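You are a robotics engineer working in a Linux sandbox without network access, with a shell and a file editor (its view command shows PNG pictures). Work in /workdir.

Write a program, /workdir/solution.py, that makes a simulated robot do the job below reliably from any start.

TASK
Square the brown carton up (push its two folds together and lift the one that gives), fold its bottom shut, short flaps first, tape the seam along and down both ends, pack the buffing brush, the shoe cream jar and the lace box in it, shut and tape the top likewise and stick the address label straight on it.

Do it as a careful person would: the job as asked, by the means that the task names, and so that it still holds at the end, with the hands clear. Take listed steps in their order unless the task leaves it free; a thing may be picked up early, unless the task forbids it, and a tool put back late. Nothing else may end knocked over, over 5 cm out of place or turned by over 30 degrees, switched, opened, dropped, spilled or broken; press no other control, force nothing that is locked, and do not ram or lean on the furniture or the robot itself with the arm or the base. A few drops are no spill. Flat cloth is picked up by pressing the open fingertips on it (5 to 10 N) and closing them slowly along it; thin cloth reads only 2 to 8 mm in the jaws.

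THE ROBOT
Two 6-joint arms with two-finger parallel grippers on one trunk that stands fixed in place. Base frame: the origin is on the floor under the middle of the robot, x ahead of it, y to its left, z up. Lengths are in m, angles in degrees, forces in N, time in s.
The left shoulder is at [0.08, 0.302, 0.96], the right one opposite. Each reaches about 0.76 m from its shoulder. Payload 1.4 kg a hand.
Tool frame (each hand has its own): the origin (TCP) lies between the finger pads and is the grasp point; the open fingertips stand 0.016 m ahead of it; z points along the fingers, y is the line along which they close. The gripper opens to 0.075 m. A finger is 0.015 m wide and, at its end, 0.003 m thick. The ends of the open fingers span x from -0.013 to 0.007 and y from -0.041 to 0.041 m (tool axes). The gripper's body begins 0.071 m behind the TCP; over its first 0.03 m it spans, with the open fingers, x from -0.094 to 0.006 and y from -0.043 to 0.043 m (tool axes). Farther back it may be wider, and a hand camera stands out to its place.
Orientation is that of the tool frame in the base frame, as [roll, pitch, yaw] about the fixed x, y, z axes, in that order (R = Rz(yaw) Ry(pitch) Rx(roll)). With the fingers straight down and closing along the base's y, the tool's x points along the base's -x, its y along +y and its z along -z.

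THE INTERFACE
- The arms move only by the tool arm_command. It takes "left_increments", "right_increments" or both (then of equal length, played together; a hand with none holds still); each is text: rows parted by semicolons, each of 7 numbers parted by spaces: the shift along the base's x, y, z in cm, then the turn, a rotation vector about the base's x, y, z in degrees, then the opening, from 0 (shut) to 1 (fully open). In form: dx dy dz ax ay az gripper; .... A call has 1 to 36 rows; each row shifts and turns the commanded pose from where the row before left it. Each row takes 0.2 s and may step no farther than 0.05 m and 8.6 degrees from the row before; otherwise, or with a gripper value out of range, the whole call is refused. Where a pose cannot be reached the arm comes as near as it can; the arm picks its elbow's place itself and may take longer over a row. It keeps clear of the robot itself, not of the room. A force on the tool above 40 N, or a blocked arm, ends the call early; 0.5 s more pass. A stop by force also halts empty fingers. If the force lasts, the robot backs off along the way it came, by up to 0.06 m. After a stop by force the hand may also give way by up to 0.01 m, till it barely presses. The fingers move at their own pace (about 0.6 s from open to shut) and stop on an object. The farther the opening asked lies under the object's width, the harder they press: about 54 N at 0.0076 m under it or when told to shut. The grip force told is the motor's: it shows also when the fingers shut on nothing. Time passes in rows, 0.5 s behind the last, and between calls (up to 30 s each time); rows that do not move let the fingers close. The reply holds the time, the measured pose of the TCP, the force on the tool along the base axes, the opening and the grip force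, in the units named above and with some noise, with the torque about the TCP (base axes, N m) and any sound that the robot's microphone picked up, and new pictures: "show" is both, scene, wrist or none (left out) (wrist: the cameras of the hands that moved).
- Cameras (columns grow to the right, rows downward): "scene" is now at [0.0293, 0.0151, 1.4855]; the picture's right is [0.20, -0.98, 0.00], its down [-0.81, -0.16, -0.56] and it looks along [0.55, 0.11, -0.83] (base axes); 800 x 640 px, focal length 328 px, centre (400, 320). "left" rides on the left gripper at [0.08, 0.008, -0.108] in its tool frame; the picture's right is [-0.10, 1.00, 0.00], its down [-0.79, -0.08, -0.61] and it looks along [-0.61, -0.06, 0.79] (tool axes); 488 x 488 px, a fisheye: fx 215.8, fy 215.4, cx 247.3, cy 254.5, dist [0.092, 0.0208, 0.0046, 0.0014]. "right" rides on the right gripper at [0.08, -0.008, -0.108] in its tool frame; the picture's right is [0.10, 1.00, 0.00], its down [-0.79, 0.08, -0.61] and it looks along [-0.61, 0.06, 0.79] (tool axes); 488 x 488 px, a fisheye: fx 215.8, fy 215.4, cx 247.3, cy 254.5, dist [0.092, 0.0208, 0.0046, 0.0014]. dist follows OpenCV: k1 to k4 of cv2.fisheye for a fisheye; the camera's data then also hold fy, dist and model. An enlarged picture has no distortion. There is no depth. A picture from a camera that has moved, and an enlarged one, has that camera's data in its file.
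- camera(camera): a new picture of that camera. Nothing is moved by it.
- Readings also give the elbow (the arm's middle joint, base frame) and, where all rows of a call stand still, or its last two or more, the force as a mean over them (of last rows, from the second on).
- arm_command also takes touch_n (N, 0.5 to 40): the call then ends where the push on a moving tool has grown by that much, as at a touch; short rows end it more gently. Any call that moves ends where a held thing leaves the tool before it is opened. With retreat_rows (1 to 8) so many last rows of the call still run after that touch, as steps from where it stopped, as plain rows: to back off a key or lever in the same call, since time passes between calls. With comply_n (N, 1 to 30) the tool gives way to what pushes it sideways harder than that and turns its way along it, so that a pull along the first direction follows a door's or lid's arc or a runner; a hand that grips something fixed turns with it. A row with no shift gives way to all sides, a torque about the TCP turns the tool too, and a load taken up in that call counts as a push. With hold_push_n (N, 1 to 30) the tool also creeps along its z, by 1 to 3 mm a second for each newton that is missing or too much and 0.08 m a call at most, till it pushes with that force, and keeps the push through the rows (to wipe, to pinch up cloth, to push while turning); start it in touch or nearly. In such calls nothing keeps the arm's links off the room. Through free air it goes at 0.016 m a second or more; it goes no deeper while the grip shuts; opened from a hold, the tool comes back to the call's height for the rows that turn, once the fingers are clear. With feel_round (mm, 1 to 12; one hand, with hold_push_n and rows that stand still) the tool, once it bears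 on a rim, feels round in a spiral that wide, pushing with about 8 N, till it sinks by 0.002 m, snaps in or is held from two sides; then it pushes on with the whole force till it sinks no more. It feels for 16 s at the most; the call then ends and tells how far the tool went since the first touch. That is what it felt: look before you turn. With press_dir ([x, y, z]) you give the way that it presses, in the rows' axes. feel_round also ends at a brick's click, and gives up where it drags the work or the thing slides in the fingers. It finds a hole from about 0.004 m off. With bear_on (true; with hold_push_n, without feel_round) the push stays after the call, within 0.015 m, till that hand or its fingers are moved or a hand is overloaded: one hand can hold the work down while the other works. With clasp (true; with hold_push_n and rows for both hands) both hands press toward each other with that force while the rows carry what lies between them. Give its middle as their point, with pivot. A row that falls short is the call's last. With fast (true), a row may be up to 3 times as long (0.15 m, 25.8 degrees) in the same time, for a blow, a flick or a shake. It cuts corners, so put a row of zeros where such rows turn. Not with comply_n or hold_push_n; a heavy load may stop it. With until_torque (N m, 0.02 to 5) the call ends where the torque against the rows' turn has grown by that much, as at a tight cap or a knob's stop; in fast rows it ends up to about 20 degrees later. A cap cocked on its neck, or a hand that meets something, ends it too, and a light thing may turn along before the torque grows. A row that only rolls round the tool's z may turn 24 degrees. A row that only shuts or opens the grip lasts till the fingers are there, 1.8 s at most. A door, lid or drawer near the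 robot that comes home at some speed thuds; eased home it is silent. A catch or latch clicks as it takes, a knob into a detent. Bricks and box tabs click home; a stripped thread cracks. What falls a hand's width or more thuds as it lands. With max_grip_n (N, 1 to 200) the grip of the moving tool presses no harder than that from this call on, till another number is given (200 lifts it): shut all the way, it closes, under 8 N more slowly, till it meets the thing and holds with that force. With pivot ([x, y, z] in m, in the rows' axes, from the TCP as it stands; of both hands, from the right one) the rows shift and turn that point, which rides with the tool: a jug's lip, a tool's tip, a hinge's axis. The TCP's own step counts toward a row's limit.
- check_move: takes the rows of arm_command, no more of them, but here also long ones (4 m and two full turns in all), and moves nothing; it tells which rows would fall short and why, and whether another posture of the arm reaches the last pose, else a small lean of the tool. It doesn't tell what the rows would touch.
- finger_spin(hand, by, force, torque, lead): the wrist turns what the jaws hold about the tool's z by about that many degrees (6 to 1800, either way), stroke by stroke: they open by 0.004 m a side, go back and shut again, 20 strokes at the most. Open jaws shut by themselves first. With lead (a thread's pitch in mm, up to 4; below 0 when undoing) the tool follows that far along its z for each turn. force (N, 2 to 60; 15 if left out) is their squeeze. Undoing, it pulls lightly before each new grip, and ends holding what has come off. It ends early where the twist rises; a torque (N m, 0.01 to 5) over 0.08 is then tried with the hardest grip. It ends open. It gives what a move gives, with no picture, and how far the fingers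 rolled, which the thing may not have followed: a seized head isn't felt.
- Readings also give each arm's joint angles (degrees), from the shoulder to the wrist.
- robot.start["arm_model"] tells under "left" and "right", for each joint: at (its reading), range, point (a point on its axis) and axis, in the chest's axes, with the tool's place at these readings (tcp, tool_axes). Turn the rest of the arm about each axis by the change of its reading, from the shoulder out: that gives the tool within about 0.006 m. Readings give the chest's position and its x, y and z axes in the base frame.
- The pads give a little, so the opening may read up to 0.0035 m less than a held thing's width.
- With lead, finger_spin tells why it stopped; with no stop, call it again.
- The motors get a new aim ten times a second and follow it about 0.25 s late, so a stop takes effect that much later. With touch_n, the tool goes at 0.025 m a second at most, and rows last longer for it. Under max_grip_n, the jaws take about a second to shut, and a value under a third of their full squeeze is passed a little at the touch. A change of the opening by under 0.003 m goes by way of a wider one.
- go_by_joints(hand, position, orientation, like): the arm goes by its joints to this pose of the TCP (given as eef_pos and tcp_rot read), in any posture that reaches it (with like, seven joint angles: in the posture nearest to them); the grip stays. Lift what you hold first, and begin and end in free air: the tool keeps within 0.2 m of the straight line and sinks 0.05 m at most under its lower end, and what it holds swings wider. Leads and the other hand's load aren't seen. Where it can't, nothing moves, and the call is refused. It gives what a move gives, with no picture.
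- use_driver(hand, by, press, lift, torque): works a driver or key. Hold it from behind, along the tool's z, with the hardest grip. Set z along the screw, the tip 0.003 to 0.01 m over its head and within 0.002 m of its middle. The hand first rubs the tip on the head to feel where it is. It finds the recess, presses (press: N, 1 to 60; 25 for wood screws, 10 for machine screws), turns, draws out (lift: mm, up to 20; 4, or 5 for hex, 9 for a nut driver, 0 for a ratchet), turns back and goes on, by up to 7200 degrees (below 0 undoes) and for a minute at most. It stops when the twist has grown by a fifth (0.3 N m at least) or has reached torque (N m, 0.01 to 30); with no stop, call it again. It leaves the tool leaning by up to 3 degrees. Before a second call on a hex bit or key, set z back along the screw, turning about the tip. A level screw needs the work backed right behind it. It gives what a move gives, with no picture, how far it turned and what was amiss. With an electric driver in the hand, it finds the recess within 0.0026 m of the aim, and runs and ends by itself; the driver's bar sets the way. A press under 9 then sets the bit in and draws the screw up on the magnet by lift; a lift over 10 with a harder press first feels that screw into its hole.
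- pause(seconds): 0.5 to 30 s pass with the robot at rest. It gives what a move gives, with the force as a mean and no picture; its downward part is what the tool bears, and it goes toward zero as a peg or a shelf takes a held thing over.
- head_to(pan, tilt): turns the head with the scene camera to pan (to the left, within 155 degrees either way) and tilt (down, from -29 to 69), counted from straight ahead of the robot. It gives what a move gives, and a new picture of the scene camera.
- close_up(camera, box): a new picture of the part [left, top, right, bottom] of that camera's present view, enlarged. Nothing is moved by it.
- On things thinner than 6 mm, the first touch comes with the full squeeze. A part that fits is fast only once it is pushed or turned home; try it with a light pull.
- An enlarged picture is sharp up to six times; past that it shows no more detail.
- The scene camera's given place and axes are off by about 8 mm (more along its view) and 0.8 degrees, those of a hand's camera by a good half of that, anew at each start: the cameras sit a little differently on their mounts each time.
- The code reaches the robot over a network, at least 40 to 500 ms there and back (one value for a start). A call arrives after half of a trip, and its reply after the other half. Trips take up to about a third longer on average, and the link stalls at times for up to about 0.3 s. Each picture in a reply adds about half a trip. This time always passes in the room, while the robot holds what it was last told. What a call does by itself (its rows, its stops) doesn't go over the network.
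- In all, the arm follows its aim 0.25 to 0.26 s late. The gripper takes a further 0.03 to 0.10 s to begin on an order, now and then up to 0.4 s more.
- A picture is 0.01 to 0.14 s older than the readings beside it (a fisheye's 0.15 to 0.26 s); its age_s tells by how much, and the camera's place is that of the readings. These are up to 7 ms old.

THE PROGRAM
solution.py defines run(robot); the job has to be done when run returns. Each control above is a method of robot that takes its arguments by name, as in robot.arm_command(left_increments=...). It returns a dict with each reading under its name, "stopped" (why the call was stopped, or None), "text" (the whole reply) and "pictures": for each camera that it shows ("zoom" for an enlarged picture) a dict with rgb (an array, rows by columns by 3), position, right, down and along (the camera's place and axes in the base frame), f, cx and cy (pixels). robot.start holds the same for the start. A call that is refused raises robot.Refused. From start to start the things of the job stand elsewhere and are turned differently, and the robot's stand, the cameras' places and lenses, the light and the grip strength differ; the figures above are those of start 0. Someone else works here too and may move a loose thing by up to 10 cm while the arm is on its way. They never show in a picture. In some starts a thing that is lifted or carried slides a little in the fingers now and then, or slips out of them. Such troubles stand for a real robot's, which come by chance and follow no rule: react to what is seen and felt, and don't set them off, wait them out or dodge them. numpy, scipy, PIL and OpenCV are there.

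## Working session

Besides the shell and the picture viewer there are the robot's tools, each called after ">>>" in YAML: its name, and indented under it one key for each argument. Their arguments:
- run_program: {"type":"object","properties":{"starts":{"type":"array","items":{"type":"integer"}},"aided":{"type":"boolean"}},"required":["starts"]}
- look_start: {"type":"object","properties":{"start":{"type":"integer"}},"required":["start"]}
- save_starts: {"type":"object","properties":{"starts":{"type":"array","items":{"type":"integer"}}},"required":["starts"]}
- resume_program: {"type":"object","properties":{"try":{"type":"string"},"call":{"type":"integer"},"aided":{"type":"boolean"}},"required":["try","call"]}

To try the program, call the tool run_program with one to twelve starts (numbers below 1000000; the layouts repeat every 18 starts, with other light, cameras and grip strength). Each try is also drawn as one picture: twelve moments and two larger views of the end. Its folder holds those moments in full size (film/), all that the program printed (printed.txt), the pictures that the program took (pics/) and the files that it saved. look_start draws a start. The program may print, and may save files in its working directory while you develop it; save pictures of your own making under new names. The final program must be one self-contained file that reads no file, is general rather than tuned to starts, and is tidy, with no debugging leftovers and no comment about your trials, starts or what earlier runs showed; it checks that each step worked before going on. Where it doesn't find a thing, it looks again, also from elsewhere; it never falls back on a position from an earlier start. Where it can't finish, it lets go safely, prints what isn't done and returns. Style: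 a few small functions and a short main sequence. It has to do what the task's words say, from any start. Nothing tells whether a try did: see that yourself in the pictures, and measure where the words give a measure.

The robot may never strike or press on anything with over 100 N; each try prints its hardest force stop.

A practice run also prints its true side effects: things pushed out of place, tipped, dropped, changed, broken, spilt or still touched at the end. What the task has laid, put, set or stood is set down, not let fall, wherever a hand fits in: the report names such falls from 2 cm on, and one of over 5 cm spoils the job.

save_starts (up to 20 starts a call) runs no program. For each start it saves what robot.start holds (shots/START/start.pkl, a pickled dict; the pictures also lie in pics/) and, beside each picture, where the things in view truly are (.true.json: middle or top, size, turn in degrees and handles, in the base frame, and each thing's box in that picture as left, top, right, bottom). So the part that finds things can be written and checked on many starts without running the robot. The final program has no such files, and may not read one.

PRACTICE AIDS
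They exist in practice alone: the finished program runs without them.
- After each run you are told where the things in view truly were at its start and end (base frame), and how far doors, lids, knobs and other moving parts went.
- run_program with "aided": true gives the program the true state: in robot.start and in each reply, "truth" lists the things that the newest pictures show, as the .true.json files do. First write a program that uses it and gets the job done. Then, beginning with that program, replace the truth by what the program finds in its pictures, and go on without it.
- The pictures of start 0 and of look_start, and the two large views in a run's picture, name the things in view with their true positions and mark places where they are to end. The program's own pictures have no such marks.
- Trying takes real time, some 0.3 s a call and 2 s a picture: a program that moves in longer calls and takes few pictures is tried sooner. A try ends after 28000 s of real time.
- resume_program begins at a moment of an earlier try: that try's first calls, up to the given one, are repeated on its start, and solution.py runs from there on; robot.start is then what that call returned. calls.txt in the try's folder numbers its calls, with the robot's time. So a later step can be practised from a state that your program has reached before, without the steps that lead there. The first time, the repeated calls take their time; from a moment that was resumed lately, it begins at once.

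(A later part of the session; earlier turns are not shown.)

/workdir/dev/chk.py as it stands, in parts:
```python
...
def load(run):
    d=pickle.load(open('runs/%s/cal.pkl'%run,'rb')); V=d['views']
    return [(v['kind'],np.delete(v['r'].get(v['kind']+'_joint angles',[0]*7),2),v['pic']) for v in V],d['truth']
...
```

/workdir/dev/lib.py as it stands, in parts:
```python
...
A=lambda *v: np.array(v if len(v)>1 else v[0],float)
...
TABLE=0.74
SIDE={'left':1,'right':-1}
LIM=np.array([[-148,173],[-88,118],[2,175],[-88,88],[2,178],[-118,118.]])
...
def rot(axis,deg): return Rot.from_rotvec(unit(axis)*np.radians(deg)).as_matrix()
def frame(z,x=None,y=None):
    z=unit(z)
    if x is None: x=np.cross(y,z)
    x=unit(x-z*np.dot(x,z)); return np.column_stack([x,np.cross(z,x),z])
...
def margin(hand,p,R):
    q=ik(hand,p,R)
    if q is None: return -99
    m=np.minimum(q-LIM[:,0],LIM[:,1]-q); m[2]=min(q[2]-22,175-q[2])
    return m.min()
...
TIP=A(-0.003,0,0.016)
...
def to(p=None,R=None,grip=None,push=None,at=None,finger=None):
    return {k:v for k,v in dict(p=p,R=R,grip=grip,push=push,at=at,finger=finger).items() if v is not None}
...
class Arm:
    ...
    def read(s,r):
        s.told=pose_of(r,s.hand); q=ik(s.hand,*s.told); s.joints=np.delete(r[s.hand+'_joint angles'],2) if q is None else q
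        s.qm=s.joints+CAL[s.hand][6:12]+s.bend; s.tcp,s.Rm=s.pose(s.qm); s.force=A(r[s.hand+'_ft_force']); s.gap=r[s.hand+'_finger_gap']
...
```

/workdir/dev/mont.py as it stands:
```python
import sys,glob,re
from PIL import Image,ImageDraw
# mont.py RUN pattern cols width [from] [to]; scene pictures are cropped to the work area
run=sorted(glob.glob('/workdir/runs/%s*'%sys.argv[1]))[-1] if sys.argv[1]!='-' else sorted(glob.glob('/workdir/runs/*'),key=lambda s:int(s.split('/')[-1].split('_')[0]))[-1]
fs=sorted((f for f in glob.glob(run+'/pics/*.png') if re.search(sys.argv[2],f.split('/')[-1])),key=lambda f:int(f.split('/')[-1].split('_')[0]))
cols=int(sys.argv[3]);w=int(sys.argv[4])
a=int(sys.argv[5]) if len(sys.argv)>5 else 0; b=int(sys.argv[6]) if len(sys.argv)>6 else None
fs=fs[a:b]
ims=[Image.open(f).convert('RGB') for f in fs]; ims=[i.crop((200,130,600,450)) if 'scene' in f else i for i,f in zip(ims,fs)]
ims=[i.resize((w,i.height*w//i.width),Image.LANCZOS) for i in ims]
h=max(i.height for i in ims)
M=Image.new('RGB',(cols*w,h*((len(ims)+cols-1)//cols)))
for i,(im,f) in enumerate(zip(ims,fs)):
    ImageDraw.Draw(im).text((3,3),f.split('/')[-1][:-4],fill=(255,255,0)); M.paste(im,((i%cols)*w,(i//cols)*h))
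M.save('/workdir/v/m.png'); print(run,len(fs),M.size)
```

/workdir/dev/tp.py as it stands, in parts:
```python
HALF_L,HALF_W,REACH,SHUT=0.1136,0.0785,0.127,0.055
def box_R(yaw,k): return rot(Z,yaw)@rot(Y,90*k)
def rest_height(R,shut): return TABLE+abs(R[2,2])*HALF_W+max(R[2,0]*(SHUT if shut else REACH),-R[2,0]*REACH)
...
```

>>> resume_program:
  try: "050_start14"
  call: 117
  aided: true

```text
start 14: the program ran to its end; ended at 415 s after 152 calls; force stops 0; side effects: care gun is still touched; picture: runs/061_start14/film.png
truly, at the start (base frame, m): buffing brush middle [0.392, 0.166, 0.757], turned -3.0 degrees; brown carton inside top [0.372, -0.023, 0.818], turned -85.0 degrees; shoe cream jar middle [0.402, -0.534, 0.76], turned -166.0 degrees; lace box middle [0.396, 0.291, 0.752], turned 132.0 degrees; address label middle [0.518, 0.237, 0.815], turned -98.0 degrees; brown carton back bottom flap middle [0.341, -0.176, 0.751], turned to 0.0 degrees (shut 90.0, open 0.0); brown carton front bottom flap middle [0.328, -0.027, 0.742], turned to 0.0 degrees (shut 90.0, open 0.0); brown carton left bottom flap middle [0.329, 0.009, 0.748], turned to 0.0 degrees (shut 90.0, open 0.0); brown carton back wall middle [0.429, -0.169, 0.751], turned to 178.0 degrees (shut 90.0, open 0.0); brown carton left wall middle [0.413, 0.016, 0.748], turned to 2.0 degrees (shut 90.0, open 0.0); brown carton back top flap middle [0.518, -0.161, 0.751], turned to 0.0 degrees (shut 90.0, open 0.0); brown carton front top flap middle [0.505, -0.012, 0.742], turned to 0.0 degrees (shut 90.0, open 0.0); brown carton left top flap middle [0.498, 0.023, 0.748], turned to 0.0 degrees (shut 90.0, open 0.0); label feeder middle [0.543, 0.233, 0.777],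 turned -98.0 degrees; red tape gun middle [0.556, -0.381, 0.769], turned 8.0 degrees; leaflet middle [0.736, -0.05, 0.873], turned -89.0 degrees
truly, at the end (base frame, m): brown carton middle [0.407, -0.164, 0.866], turned -41.0 degrees; buffing brush middle [0.359, 0.426, 0.757], turned -6.0 degrees; brown carton inside top [0.457, -0.106, 0.911], turned -41.0 degrees; shoe cream jar middle [0.395, -0.532, 0.76], turned -167.0 degrees; lace box middle [0.396, 0.291, 0.752], turned 132.0 degrees; address label middle [0.516, 0.245, 0.815], turned -102.0 degrees; red tape gun middle [0.625, -0.282, 1.14], turned -91.0 degrees; brown carton left wall middle [0.374, -0.034, 0.866], turned to 88.5 degrees (shut 90.0, open 0.0); brown carton left bottom flap middle [0.403, -0.06, 0.913], turned to 90.0 degrees (shut 90.0, open 0.0); brown carton left top flap middle [0.375, -0.034, 0.782], turned to 0.7 degrees (shut 90.0, open 0.0); brown carton back bottom flap middle [0.486, -0.079, 0.917], turned to 90.3 degrees (shut 90.0, open 0.0); brown carton back wall middle [0.511, -0.05, 0.866], turned to 91.5 degrees (shut 90.0, open 0.0); brown carton front bottom flap middle [0.432, -0.135, 0.917], turned to 90.1 degrees (shut 90.0, open 0.0); brown carton back top flap middle [0.51, -0.05, 0.778], turned to 0.1 degrees (shut 90.0, open 0.0); label feeder middle [0.542, 0.239, 0.777], turned -102.0 degrees; brown carton front top flap middle [0.407, -0.163, 0.778], turned to 1.0 degrees (shut 90.0, open 0.0)
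truly, parts that move: brown carton back bottom flap turns from 90 (shut) to 0 (open) degrees: 0 at the start, 0 to 90.4 on the way, 90.3 at the end; brown carton front bottom flap turns from 90 (shut) to 0 (open) degrees: 0 at the start, -0.7 to 90.5 on the way, 90.1 at the end; brown carton left bottom flap turns from 90 (shut) to 0 (open) degrees: 0 at the start, 0 to 93.1 on the way, 90 at the end; brown carton back wall turns from 90 (shut) to 0 (open) degrees: 178 at the start, 90.2 to 178 on the way, 91.5 at the end; brown carton left wall turns from 90 (shut) to 0 (open) degrees: 2 at the start, 2 to 89.8 on the way, 88.5 at the end; brown carton back top flap turns from 90 (shut) to 0 (open) degrees: 0 at the start, -0.9 to 1.7 on the way, 0.1 at the end; brown carton front top flap turns from 90 (shut) to 0 (open) degrees: 0 at the start, 0 to 2.1 on the way, 1 at the end; brown carton left top flap turns from 90 (shut) to 0 (open) degrees: 0 at the start, 0 to 0.8 on the way, 0.7 at the end
 T 1.1 side -2.0 felt [-0.3  0.6 -7.8] C [ 8.  0. -5.]
   >> t368 ['heard: rip']
   l   75 h  16 at [-1. 70. 20.] true [-5. 70. 15.] T 1.6 side -2.4 felt [-1.5  1.3 -6.7] C [ 8.  0. -5.]
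   >> t370 ['heard: rip']
   l   95 h  16 at [-3. 90. 19.] true [-5. 90. 14.] T 2.0 side -2.3 felt [-1.2  1.6 -7.2] C [ 8.  0. -5.]
hold    t374 l [ 0.479 -0.062  0.928] lag [-1.9  2.5 -7.7] [1. 0. 0.] F [-3.  2. 12.] | r [ 0.386 -0.049  0.936] lag [-0.8  5.2 -3.1] [1. 0. 1.] F [-0. -3.  4.]
end C [0.407, -0.164, 0.866] -41.0 90 Kb:90 Kw:92 fb:90 ft:1 lb:91 lw:88 rb:92 rw:88
   >> t377 ['heard: rip']
   l  105 h  15 at [ -2. 104.  16.] true [ -2. 102.  15.] T 1.9 side -2.0 felt [-1.3  1.5 -2.7] C [ 8.  0. -5.]
   l  108 h  16 at [ -2. 115.  13.] true [ -2. 114.  11.] T 0.5 side -0.4 felt [ 0.3 -0.2 -1.2] C [ 8.  0. -5.]
   l  120 h  15 at [  0. 126.   9.] true [  0. 123.   9.] T 0.1 side -0.0 felt [-0.6  0.1  0.7] C [ 8.  0. -5.]
   l  128 h   4 at [  1. 132.   4.] true [  2. 128.   4.] T 0.0 side -0.3 felt [ 0.6 -0.7 -0.5] C [ 8.  0. -5.]
   l  126 h -10 at [  1. 127.  -9.] true [  2. 125.  -8.] T 0.0 side -0.4 felt [-0.  -0.8 -0.4] C [ 8.  0. -5.]
   l  126 h -12 at [  3. 129. -11.] true [  1. 124.  -9.] T 0.0 side -1.0 felt [-0.6 -3.3 -0.1] C [ 8.  0. -5.]
   >> t387 ['heard: rip']
   l  126 h -30 at [  2. 129. -32.] true [  0. 127. -32.] T 0.0 side -1.9 felt [-1.6 -3.   0.7] C [ 8.  0. -5.]
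   >> t389 ['heard: rip']
   l  126 h -50 at [  0. 129. -53.] true [ -1. 125. -52.] T 0.0 side -2.6 felt [-2.2 -3.1  0.7] C [ 8.  0. -5.]
down C [0.407, -0.164, 0.866] -41.0 90 Kb:90 Kw:92 fb:90 lb:90 lw:88 rb:91 rw:88
   l  126 h -50 at [ -5. 127. -57.] true [ -6. 124. -58.] T 0.0 side -2.4 felt [-2.  -0.4  0.7] C [ 8.  0. -5.]
   l  128 h -50 at [ -7. 132. -57.] true [ -8. 131. -59.] T 0.1 side -1.7 felt [-0.1 -1.4 -0.9] C [ 8.  0. -5.]
   l  135 h -50 at [ -5. 138. -54.] true [ -4. 137. -56.] T 0.3 side -1.2 felt [-0.1 -0.8 -0.9] C [ 8.  0. -5.]
   l  150 h -50 at [ -8. 147. -59.] true [ -8. 143. -62.] T 0.0 side -1.0 felt [-1.7  0.4  1.4] C [ 8.  0. -5.]
   l  170 h -50 at [ -5. 168. -54.] true [ -5. 166. -57.] T 0.2 side -0.5 felt [-0.4 -0.1  0. ] C [ 8.  0. -5.]
   l  190 h -50 at [ -6. 188. -56.] true [ -4. 185. -58.] T 0.1 side -0.1 felt [-0.2  0.1  0.5] C [ 8.  0. -5.]
   >> t404 ['the left forearm leant on something, up to 8 N']
   >> t406 ['the left forearm leant on something, up to 9 N', 'heard: snap']
away C [0.407, -0.164, 0.866] -41.0 90 Kb:90 Kw:92 fb:90 lb:90 lw:88
```

```bash
cd /workdir; head -62 runs/061_start14/printed.txt | tail -54 | grep -v "heard: rip" | cut -c1-170; tail -12 runs/061_start14/calls.txt | tr '\n' ';';  python3 dev/mont.py 061_start14 'zoom' 3 640
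```

```text
near C [0.398, -0.163, 0.866] -46.0 90 Kt:2 Kw:90 fb:90 lb:90 lw:90 rb:90 rw:90
        t270 l [ 0.462 -0.006  0.976] lag [-3.1 -1.1 -1.4] [ 0.  0. -1.] F [-3.  2. -1.] | r [ 0.493 -0.179  0.927] lag [-3.3 -0.8 -6.2] [ 0.  1. -0.] F [-1. -0. 13.]
roll15 C [0.398, -0.163, 0.866] -46.0 90 Kb:14 Kt:2 Kw:90 fb:90 lb:90 lw:90 rb:90 rw:90
roll30 C [0.398, -0.164, 0.866] -46.0 90 Kb:29 Kt:2 Kw:90 fb:90 lb:90 lw:90 rb:90 rw:90
roll42 C [0.398, -0.164, 0.866] -46.0 90 Kb:41 Kt:2 Kw:90 fb:90 lb:90 lw:90 rb:90 rw:90
let go C [0.398, -0.164, 0.866] -46.0 90 Kb:18 Kt:2 Kw:91 fb:90 lb:90 lw:89 rb:90 rw:89
look C [0.398, -0.164, 0.866] -46.0 90 Kb:18 Kt:2 Kw:91 fb:90 lb:90 lw:89 rb:90 rw:89
by      t286 l [ 0.476 -0.025  0.975] lag [0.3 0.6 3.3] [-0. -1.  0.] F [-2.  1. -2.] | r [ 0.494 -0.179  0.927] lag [-3.5 -1.1 -6.2] [0. 1. 0.] F [-1. -1. 14.]
   hook 30 [57. 44. 51.] [-7.  1.  3.]
    C [0.398, -0.164, 0.866] -46.0 90 Kb:26 Kt:2 Kw:91 fb:90 lb:90 lw:89 rb:90 rw:89
   hook 45 [45. 43. 45.] [-8.  2.  0.]
    C [0.396, -0.165, 0.866] -46.0 90 Kb:40 Kw:91 fb:90 ft:2 lb:90 lw:89 rb:90 rw:89
   hook 60 [35. 43. 34.] [-8.  2. -1.]
    C [0.396, -0.165, 0.866] -46.0 90 Kb:58 Kw:91 fb:90 ft:2 lb:90 lw:89 rb:90 rw:89
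   hook 75 [26. 43. 15.] [-7.  2.  5.]
    C [0.396, -0.165, 0.866] -46.0 90 Kb:83 Kw:91 fb:90 ft:2 lb:90 lw:89 rb:90 rw:89
   hook 90 [25. 43.  9.] [-8.  2. -5.]
    C [0.396, -0.165, 0.866] -46.0 90 Kb:90 Kw:91 fb:90 ft:2 lb:90 lw:89 rb:90 rw:89
held C [0.396, -0.165, 0.866] -46.0 90 Kb:90 Kw:91 fb:90 ft:2 lb:92 lw:89 rb:92 rw:89
        t296 l [ 0.43  -0.075  0.925] lag [-7.8 -3.1 -4.5] [-0.  1. -1.] F [ 0.  2. 18.] | r [ 0.492 -0.181  0.926] lag [-2.1  0.7 -6. ] [0. 1. 0.] F [-1. -1. 13.]
alone C [0.396, -0.165, 0.866] -46.0 90 Kb:90 Kw:91 fb:90 ft:2 lb:93 lw:89 rb:92 rw:89
        t301 l [ 0.429 -0.074  0.925] lag [-7.5 -3.2 -4.3] [-0.  1. -1.] F [-0.  2. 19.] | r [ 0.348 -0.331  1.001] lag [ 1.7  1.3 -1. ] [-0. -0. -0.] F [ 2. -0.  2.]
look C [0.396, -0.165, 0.866] -46.0 90 Kb:90 Kw:91 fb:90 ft:2 lb:93 lw:89 rb:92 rw:89
        t301 l [ 0.429 -0.074  0.925] lag [-7.5 -3.2 -4.3] [-0.  1. -1.] F [-0.  2. 19.] | r [ 0.348 -0.331  1.001] lag [ 1.7  1.3 -1. ] [-0. -0. -0.] F [ 2. -0.  2.]
gun [0.491, -0.479, 0.769] -105.0 0
margin 35.52707636551888 28.1074358260732
at      t312 r [ 0.484 -0.428  0.765] lag [ 2.1 -0.7  1.8] [-0. -1. -0.] F [-4.  0.  1.]
gap 0.0219 52.0 [-2.1, -0.3, 1.0]
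   l -126 h -45 at [   2. -133.  -46.] true [   2. -129.  -47.] T 0.4 side -0.5 felt [-0.9  4.   0.9] C [ 8.  0. -5.]
   l -126 h -25 at [   3. -133.  -27.] true [   1. -128.  -28.] T 1.0 side -1.3 felt [-1.9  4.   1.8] C [ 8.  0. -5.]
   l -126 h  -8 at [   3. -133.   -7.] true [   2. -129.   -9.] T 1.3 side -1.8 felt [-2.1  4.   1.6] C [ 8.  0. -5.]
   l -126 h   4 at [   0. -129.    6.] true [  -1. -128.    6.] T 1.1 side -1.7 felt [-1.5  0.2  1. ] C [ 8.  0. -5.]
   l -122 h  18 at [   2. -121.   15.] true [  -0. -121.   15.] T 0.3 side -0.5 felt [-1.5 -0.1  1.4] C [ 8.  0. -5.]
   l  -96 h  19 at [  2. -94.  17.] true [  1. -95.  15.] T 0.2 side -0.9 felt [-1.9  0.1  1.1] C [ 8.  0. -5.]
   l  -95 h  15 at [  2. -94.  16.] true [  0. -94.  15.] T 0.1 side -1.3 felt [-1.4  0.  -3. ] C [ 8. -1. -5.]
   l  -80 h  16 at [  2. -88.  18.] true [ -3. -87.  14.] T 0.7 side -1.7 felt [-1.4  1.  -6. ] C [ 7.  0. -5.]
   l  -60 h  16 at [  2. -63.  18.] true [ -3. -60.  15.] T 1.0 side -2.4 felt [-2.1  1.1 -6.3] C [ 7.  0. -5.]
   l  -40 h  16 at [  0. -39.  19.] true [ -4. -38.  15.] T 1.0 side -2.4 felt [-1.6  1.  -7. ] C [ 7.  0. -5.]
top C [0.406, -0.165, 0.866] -41.0 90 Kb:90 Kw:92 fb:90 ft:2 lb:93 lw:88 rb:92 rw:88
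left off C [0.406, -0.165, 0.866] -41.0 90 Kb:90 Kw:92 fb:90 lb:91 lw:88 rb:92 rw:88
   l  -10 h  16 at [-1. -7. 20.] true [-6. -5. 15.] T 0.9 side -2.3 felt [-0.9  0.8 -7.7] C [ 8. -1. -5.]
   l   20 h  16 at [-1. 18. 20.] true [-6. 18. 14.] T 1.0 side -2.1 felt [-0.4  0.8 -8. ] C [ 8.  0. -5.]
   l   50 h  16 at [-2. 47. 20.] true [-5. 46. 14.] T 1.1 side -2.0 felt [-0.3  0.6 -7.8] C [ 8.  0. -5.]
   l   75 h  16 at [-1. 70. 20.] true [-5. 70. 15.] T 1.6 side -2.4 felt [-1.5  1.3 -6.7] C [ 8.  0. -5.]
   l   95 h  16 at [-3. 90. 19.] true [-5. 90. 14.] T 2.0 side -2.3 felt [-1.2  1.6 -7.2] C [ 8.  0. -5.]
hold    t374 l [ 0.479 -0.062  0.928] lag [-1.9  2.5 -7.7] [1. 0. 0.] F [-3.  2. 12.] | r [ 0.386 -0.049  0.936] lag [-0.8  5.2 -3.1] [1. 0. 1.] F [-0. -3.  4.]
end C [0.407, -0.164, 0.866] -41.0 90 Kb:90 Kw:92 fb:90 ft:1 lb:91 lw:88 rb:92 rw:88
258 399.4 s arm_command;259 399.8 s camera;260 401.4 s arm_command;261 401.7 s camera;262 404.2 s arm_command;263 406.5 s arm_command;264 410.5 s arm_command;265 412.6 s arm_command;266 413.0 s camera;267 413.5 s close_up;268 414.1 s camera;269 414.6 s close_up;/workdir/runs/061_start14 6 (1920, 1280)
```

View /workdir/v/m.png

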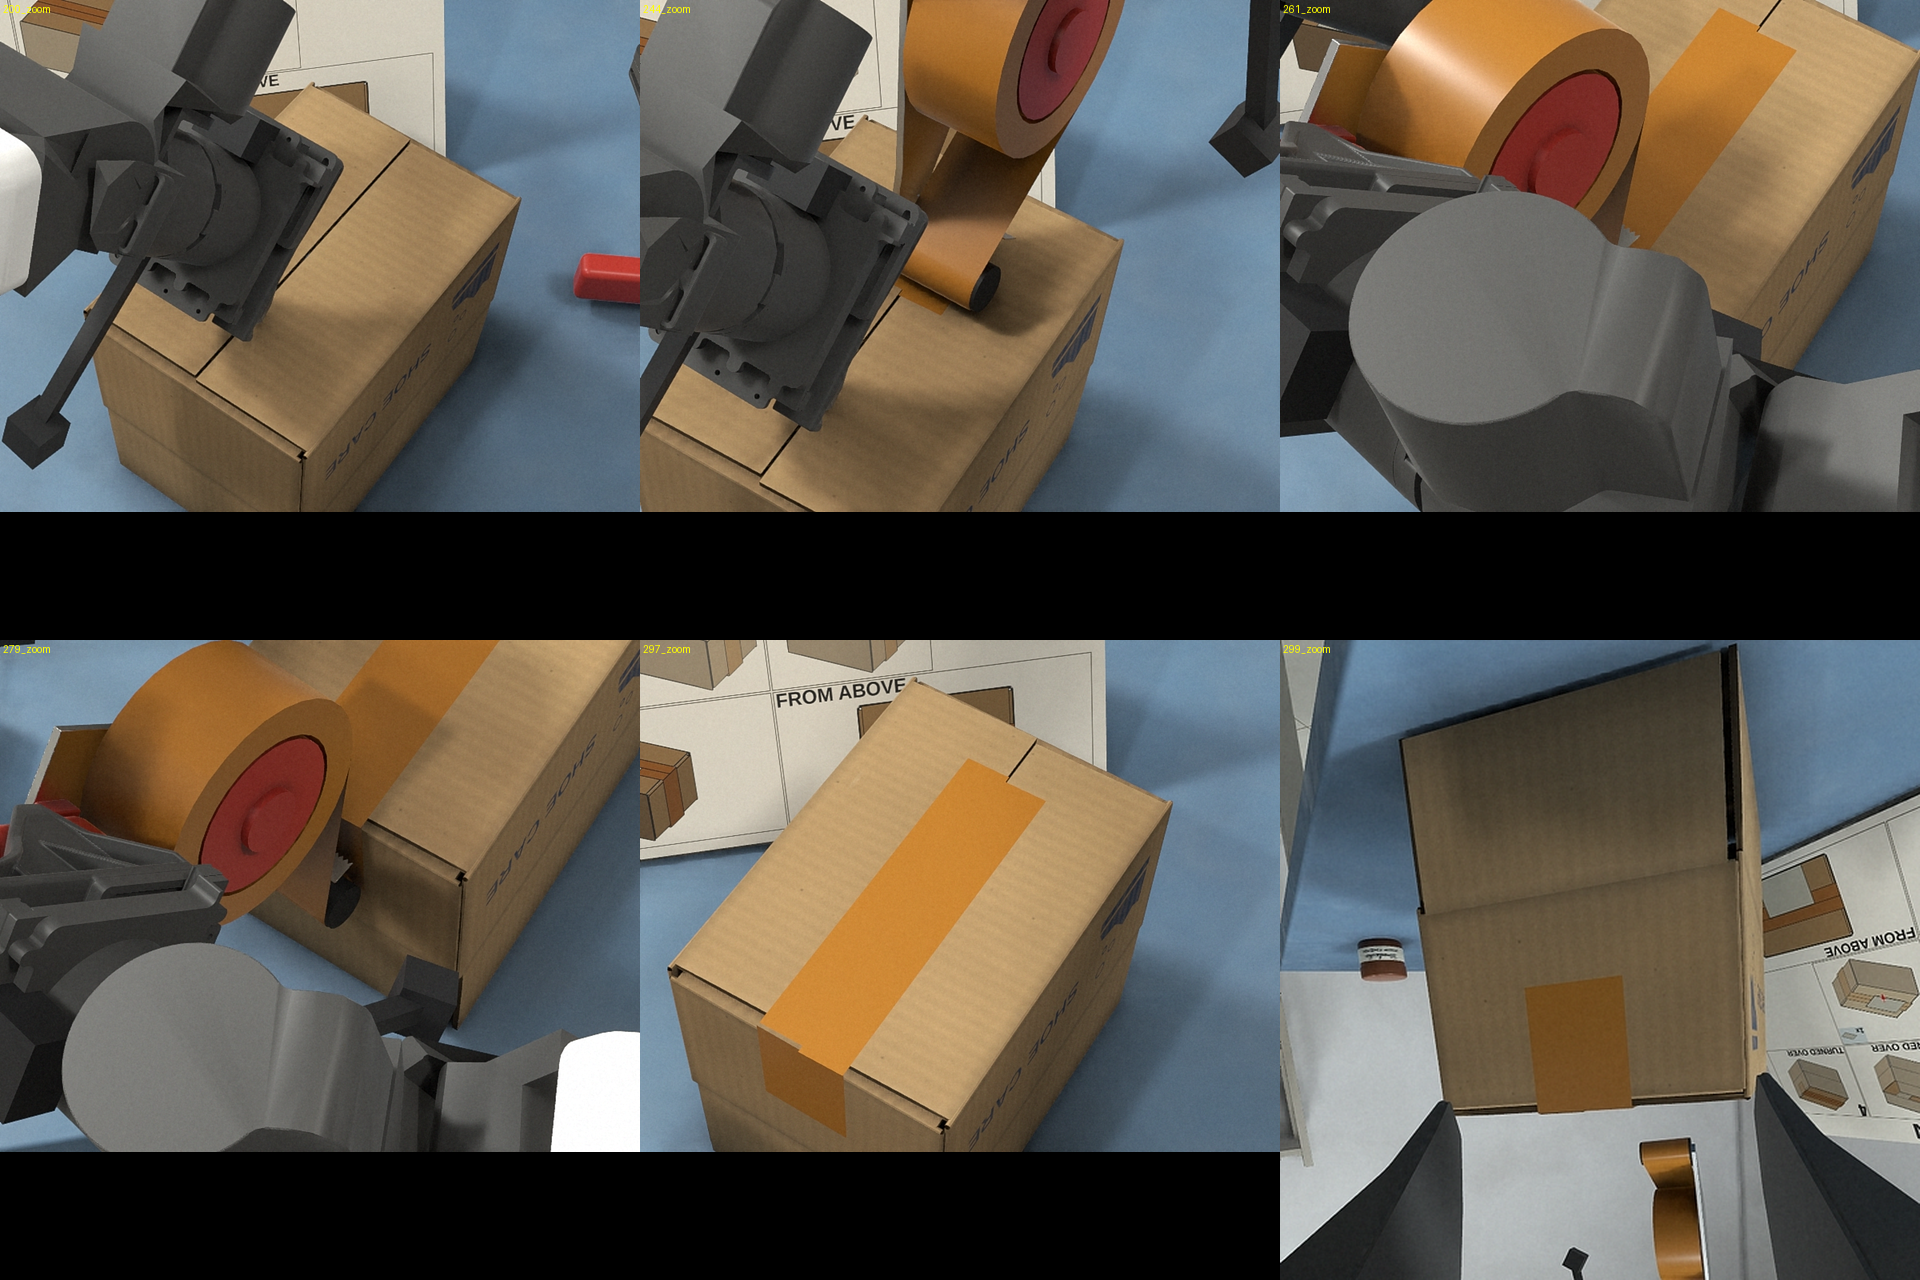

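```bash
cd /workdir; grep -n "heard" runs/061_start14/printed.txt | head -5; sed -n '160,200p' runs/061_start14/calls.txt | tr '\n' ';'; ls runs/061_start14/pics | sed -n '30,46p' | tr '\n' ' '; python3 dev/mont.py 061_start14 scene 3 640 19 25
```

```text
45:   >> t349 ['heard: rip']
47:   >> t352 ['heard: rip']
51:   >> t361 ['heard: rip']
53:   >> t363 ['heard: rip']
55:   >> t366 ['heard: rip']
160 289.5 s camera;161 290.9 s arm_command;162 291.3 s camera;163 292.7 s arm_command;164 293.1 s camera;165 294.5 s arm_command;166 294.8 s camera;167 296.5 s arm_command;168 296.9 s camera;169 301.2 s arm_command;170 301.6 s camera;171 302.1 s close_up;172 302.6 s camera;173 304.5 s arm_command;174 304.9 s camera;175 308.5 s arm_command;176 309.6 s arm_command;177 311.2 s arm_command;178 312.2 s arm_command;179 313.5 s arm_command;180 314.9 s pause;181 317.4 s arm_command;182 321.9 s arm_command;183 323.6 s arm_command;184 324.7 s arm_command;185 325.7 s arm_command;186 326.8 s arm_command;187 327.1 s camera;188 328.4 s arm_command;189 329.4 s arm_command;190 331.5 s arm_command;191 332.6 s arm_command;192 332.9 s camera;193 334.6 s arm_command;194 334.9 s camera;195 336.6 s arm_command;196 336.9 s camera;197 338.4 s arm_command;198 338.7 s camera;199 340.1 s arm_command;200 340.5 s camera;189_scene.png 191_scene.json 191_scene.png 193_scene.json 193_scene.png 195_scene.json 195_scene.png 197_scene.json 197_scene.png 199_scene.json 199_scene.png 200_zoom.json 200_zoom.png 201_scene.json 201_scene.png 203_scene.json 203_scene.png /workdir/runs/061_start14 6 (1920, 1024)
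```

View /workdir/v/m.png

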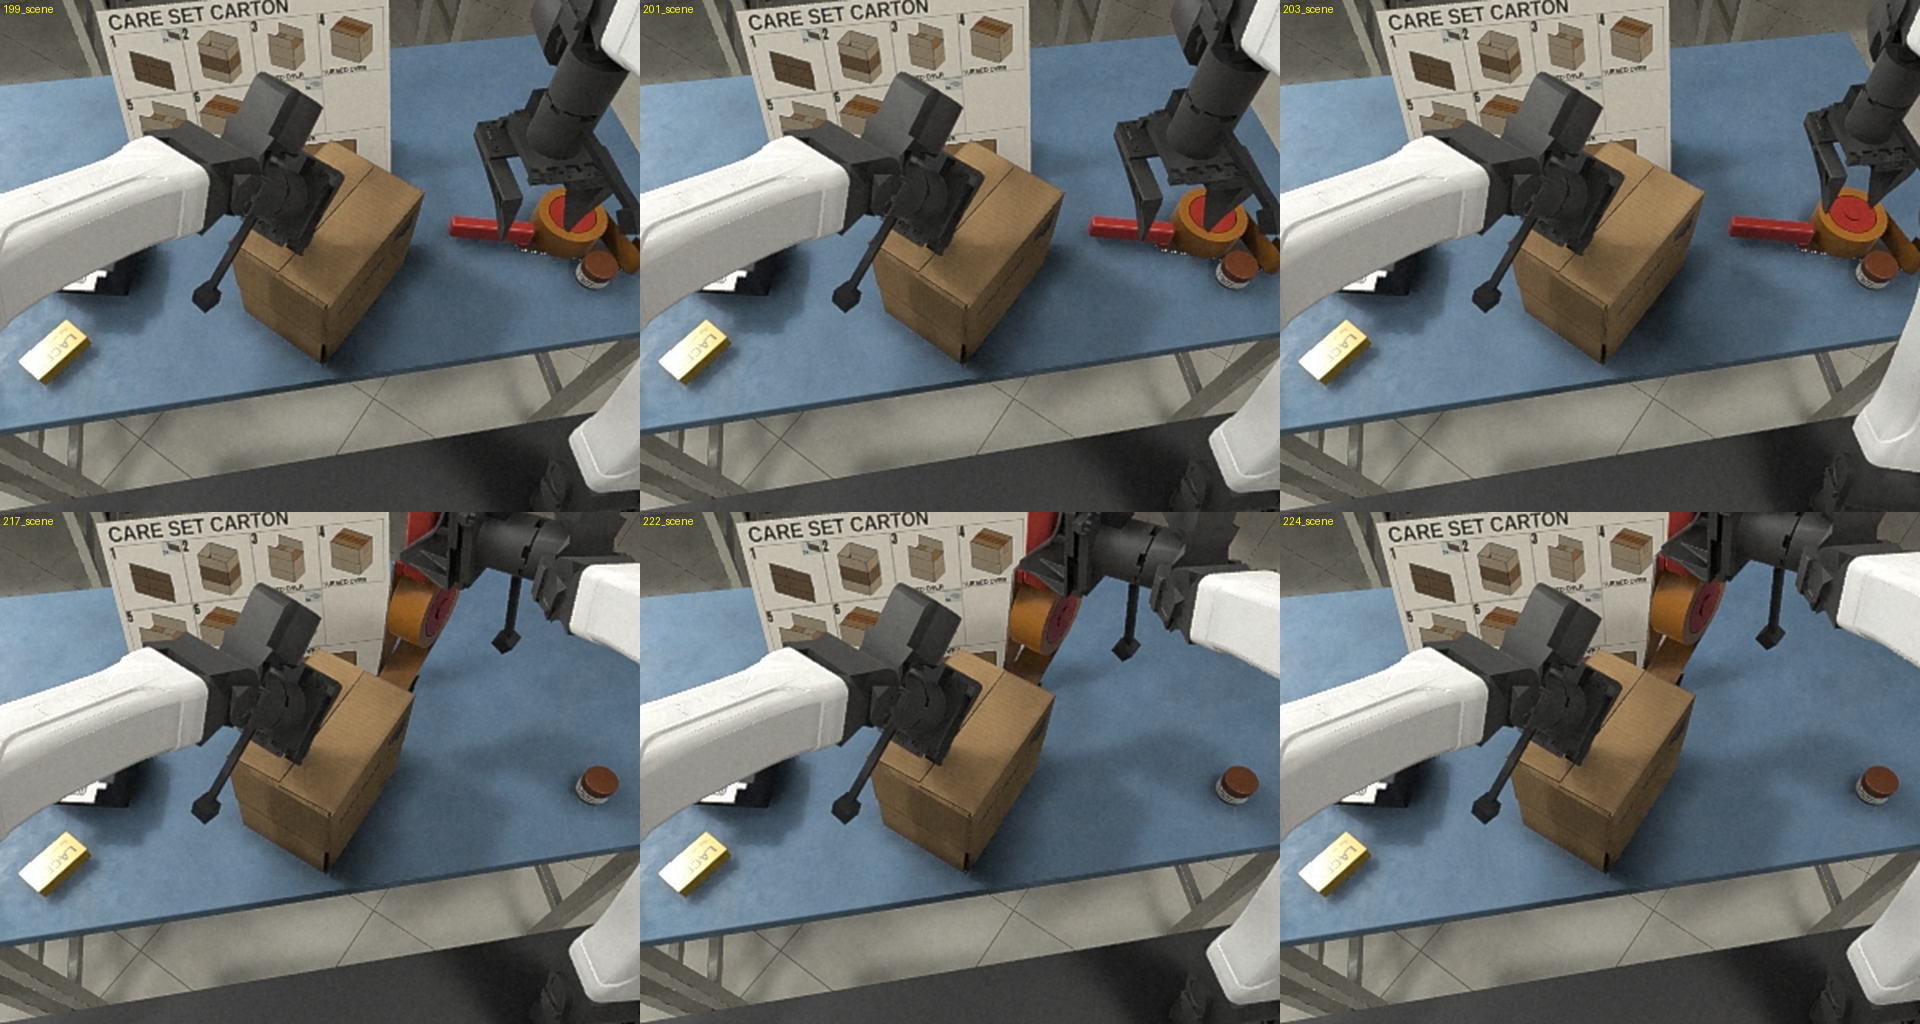

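```bash
cd /workdir; cat > /tmp/t.py <<'E'
exec(open('dev/lib.py').read()); exec(open('dev/lf.py').read()); exec(open('dev/tp.py').read())
def margins(xy0,yaw0,k,xy1,yaw1,shut,turn,spot=(0.01,0,0)):
    def pose(h,t,style,lift=0,out=0,push=0):
        s=SIDE[h]; yaw=yaw0+(yaw1-yaw0)*t; R=box_R(yaw,k+turn*t); phi,iota=style
        C=A(*(A(xy0)+(A(xy1)-A(xy0))*t),rest_height(R,shut)+lift)
        T=box_R(yaw,phi/90+turn*t)@frame(rot(Z,-s*iota)@X,y=-s*Z)
        return to(C+R@(A(spot)+Y*s*(HALF_L+out)),T,0.85,push=-s*R[:,1]*push,at=TIP)
    marks=[(0,0,0.03),(0,0,0),(0.4,0.018,0),(0.7,0.018,0),(1,0.018,0),(1,0,0.03)]
    def score(h,style): return min(margin(h,w['p']-w['R']@TIP,w['R']) for w in (pose(h,m[0],style,*m[1:]) for m in marks))
    style={h:max(((p,i) for p in range(15,60 if turn else 95,5) for i in(35,45,55,65)),key=lambda s:score(h,s)) for h in SIDE}
    return style,[round(score(h,style[h])) for h in SIDE]
print('carry',margins((0.455,-0.11),45,1,(0.39,-0.04),0,True,0))
print('carry',margins((0.41,-0.11),45,1,(0.35,-0.04),0,True,0))
for x in(0.31,0.35,0.39,0.43,0.46):
  for y in(0,-0.1):
    print(x,y,[margins((x,y),0,k,(x,y),0,k>0,1) for k in(0,1,2)])
print(margins((0.455,-0.11),45,1,(0.39,-0.04),0,True,1))
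E
python3 /tmp/t.py | sed "s/'left': //g; s/'right': //g"; python3 - <<'E'
import json,glob
d=json.load(open(glob.glob('/workdir/shots/8/pics/*scene.true.json')[0])); d=d if isinstance(d,list) else d['things']
for t in d:
    if 'carton' not in t['name']: print(t)
E
```

```text
carry ({(25, 55), (25, 35)}, [-8, 8])
carry ({(25, 55), (45, 35)}, [-14, 12])
0.31 0 [({(45, 65), (45, 65)}, [19, 19]), ({(55, 65), (55, 65)}, [18, 18]), ({(55, 65), (55, 65)}, [17, 17])]
0.31 -0.1 [({(40, 35), (25, 55)}, [-7, 12]), ({(35, 35), (35, 55)}, [-8, 15]), ({(35, 35), (35, 55)}, [-8, 16])]
0.35 0 [({(40, 65), (40, 65)}, [17, 17]), ({(45, 65), (45, 65)}, [19, 19]), ({(45, 65), (45, 65)}, [19, 19])]
0.35 -0.1 [({(40, 35), (25, 45)}, [-3, 12]), ({(40, 35), (30, 45)}, [-4, 14]), ({(35, 35), (30, 55)}, [-4, 14])]
0.39 0 [({(30, 65), (30, 65)}, [17, 17]), ({(35, 55), (35, 55)}, [20, 20]), ({(35, 65), (35, 65)}, [19, 19])]
0.39 -0.1 [({(40, 35), (15, 55)}, [0, 11]), ({(40, 35), (20, 45)}, [-1, 17]), ({(35, 35), (25, 45)}, [-1, 14])]
0.43 0 [({(25, 65), (25, 65)}, [18, 18]), ({(25, 55), (25, 55)}, [19, 19]), ({(30, 65), (30, 65)}, [19, 19])]
0.43 -0.1 [({(40, 45), (15, 55)}, [2, 9]), ({(40, 35), (20, 35)}, [2, 14]), ({(35, 35), (15, 55)}, [2, 13])]
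0.46 0 [({(20, 65), (20, 65)}, [18, 18]), ({(25, 65), (25, 65)}, [19, 19]), ({(25, 65), (25, 65)}, [19, 19])]
0.46 -0.1 [({(20, 45), (15, 45)}, [4, 7]), ({(20, 45), (15, 45)}, [3, 14]), ({(30, 35), (15, 55)}, [4, 10])]
({(15, 55), (20, 35)}, [-17, 12])
{'name': 'buffing brush', 'centre': [0.358, 0.298, 0.757], 'size': [0.12, 0.042, 0.034], 'yaw': 106.0, 'tilt': 0, 'foot_top_z': [0.74, 0.774], 'box': [244, 351, 303, 380]}
{'name': 'shoe cream jar', 'centre': [0.493, -0.442, 0.76], 'size': [0.052, 0.052, 0.041], 'yaw': 90.0, 'tilt': 0, 'foot_top_z': [0.74, 0.781]}
{'name': 'lace box', 'centre': [0.368, 0.456, 0.752], 'size': [0.085, 0.045, 0.024], 'yaw': -25.0, 'tilt': 0, 'foot_top_z': [0.74, 0.764], 'box': [181, 337, 228, 380]}
{'name': 'address label', 'centre': [0.582, 0.335, 0.815], 'size': [0.076, 0.114, 0.0], 'yaw': -90.0, 'tilt': 0, 'foot_top_z': [0.814, 0.816], 'box': [261, 250, 298, 288]}
{'name': 'label feeder', 'centre': [0.608, 0.335, 0.777], 'size': [0.12, 0.118, 0.075], 'yaw': -90.0, 'tilt': 0, 'foot_top_z': [0.74, 0.815], 'box': [260, 242, 315, 297]}
{'name': 'red tape gun', 'centre': [0.511, -0.251, 0.769], 'size': [0.307, 0.125, 0.058], 'yaw': 10.0, 'tilt': 0, 'foot_top_z': [0.74, 0.798], 'handles': [[0.422, -0.284, 0.769]], 'box': [492, 303, 562, 384]}
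```

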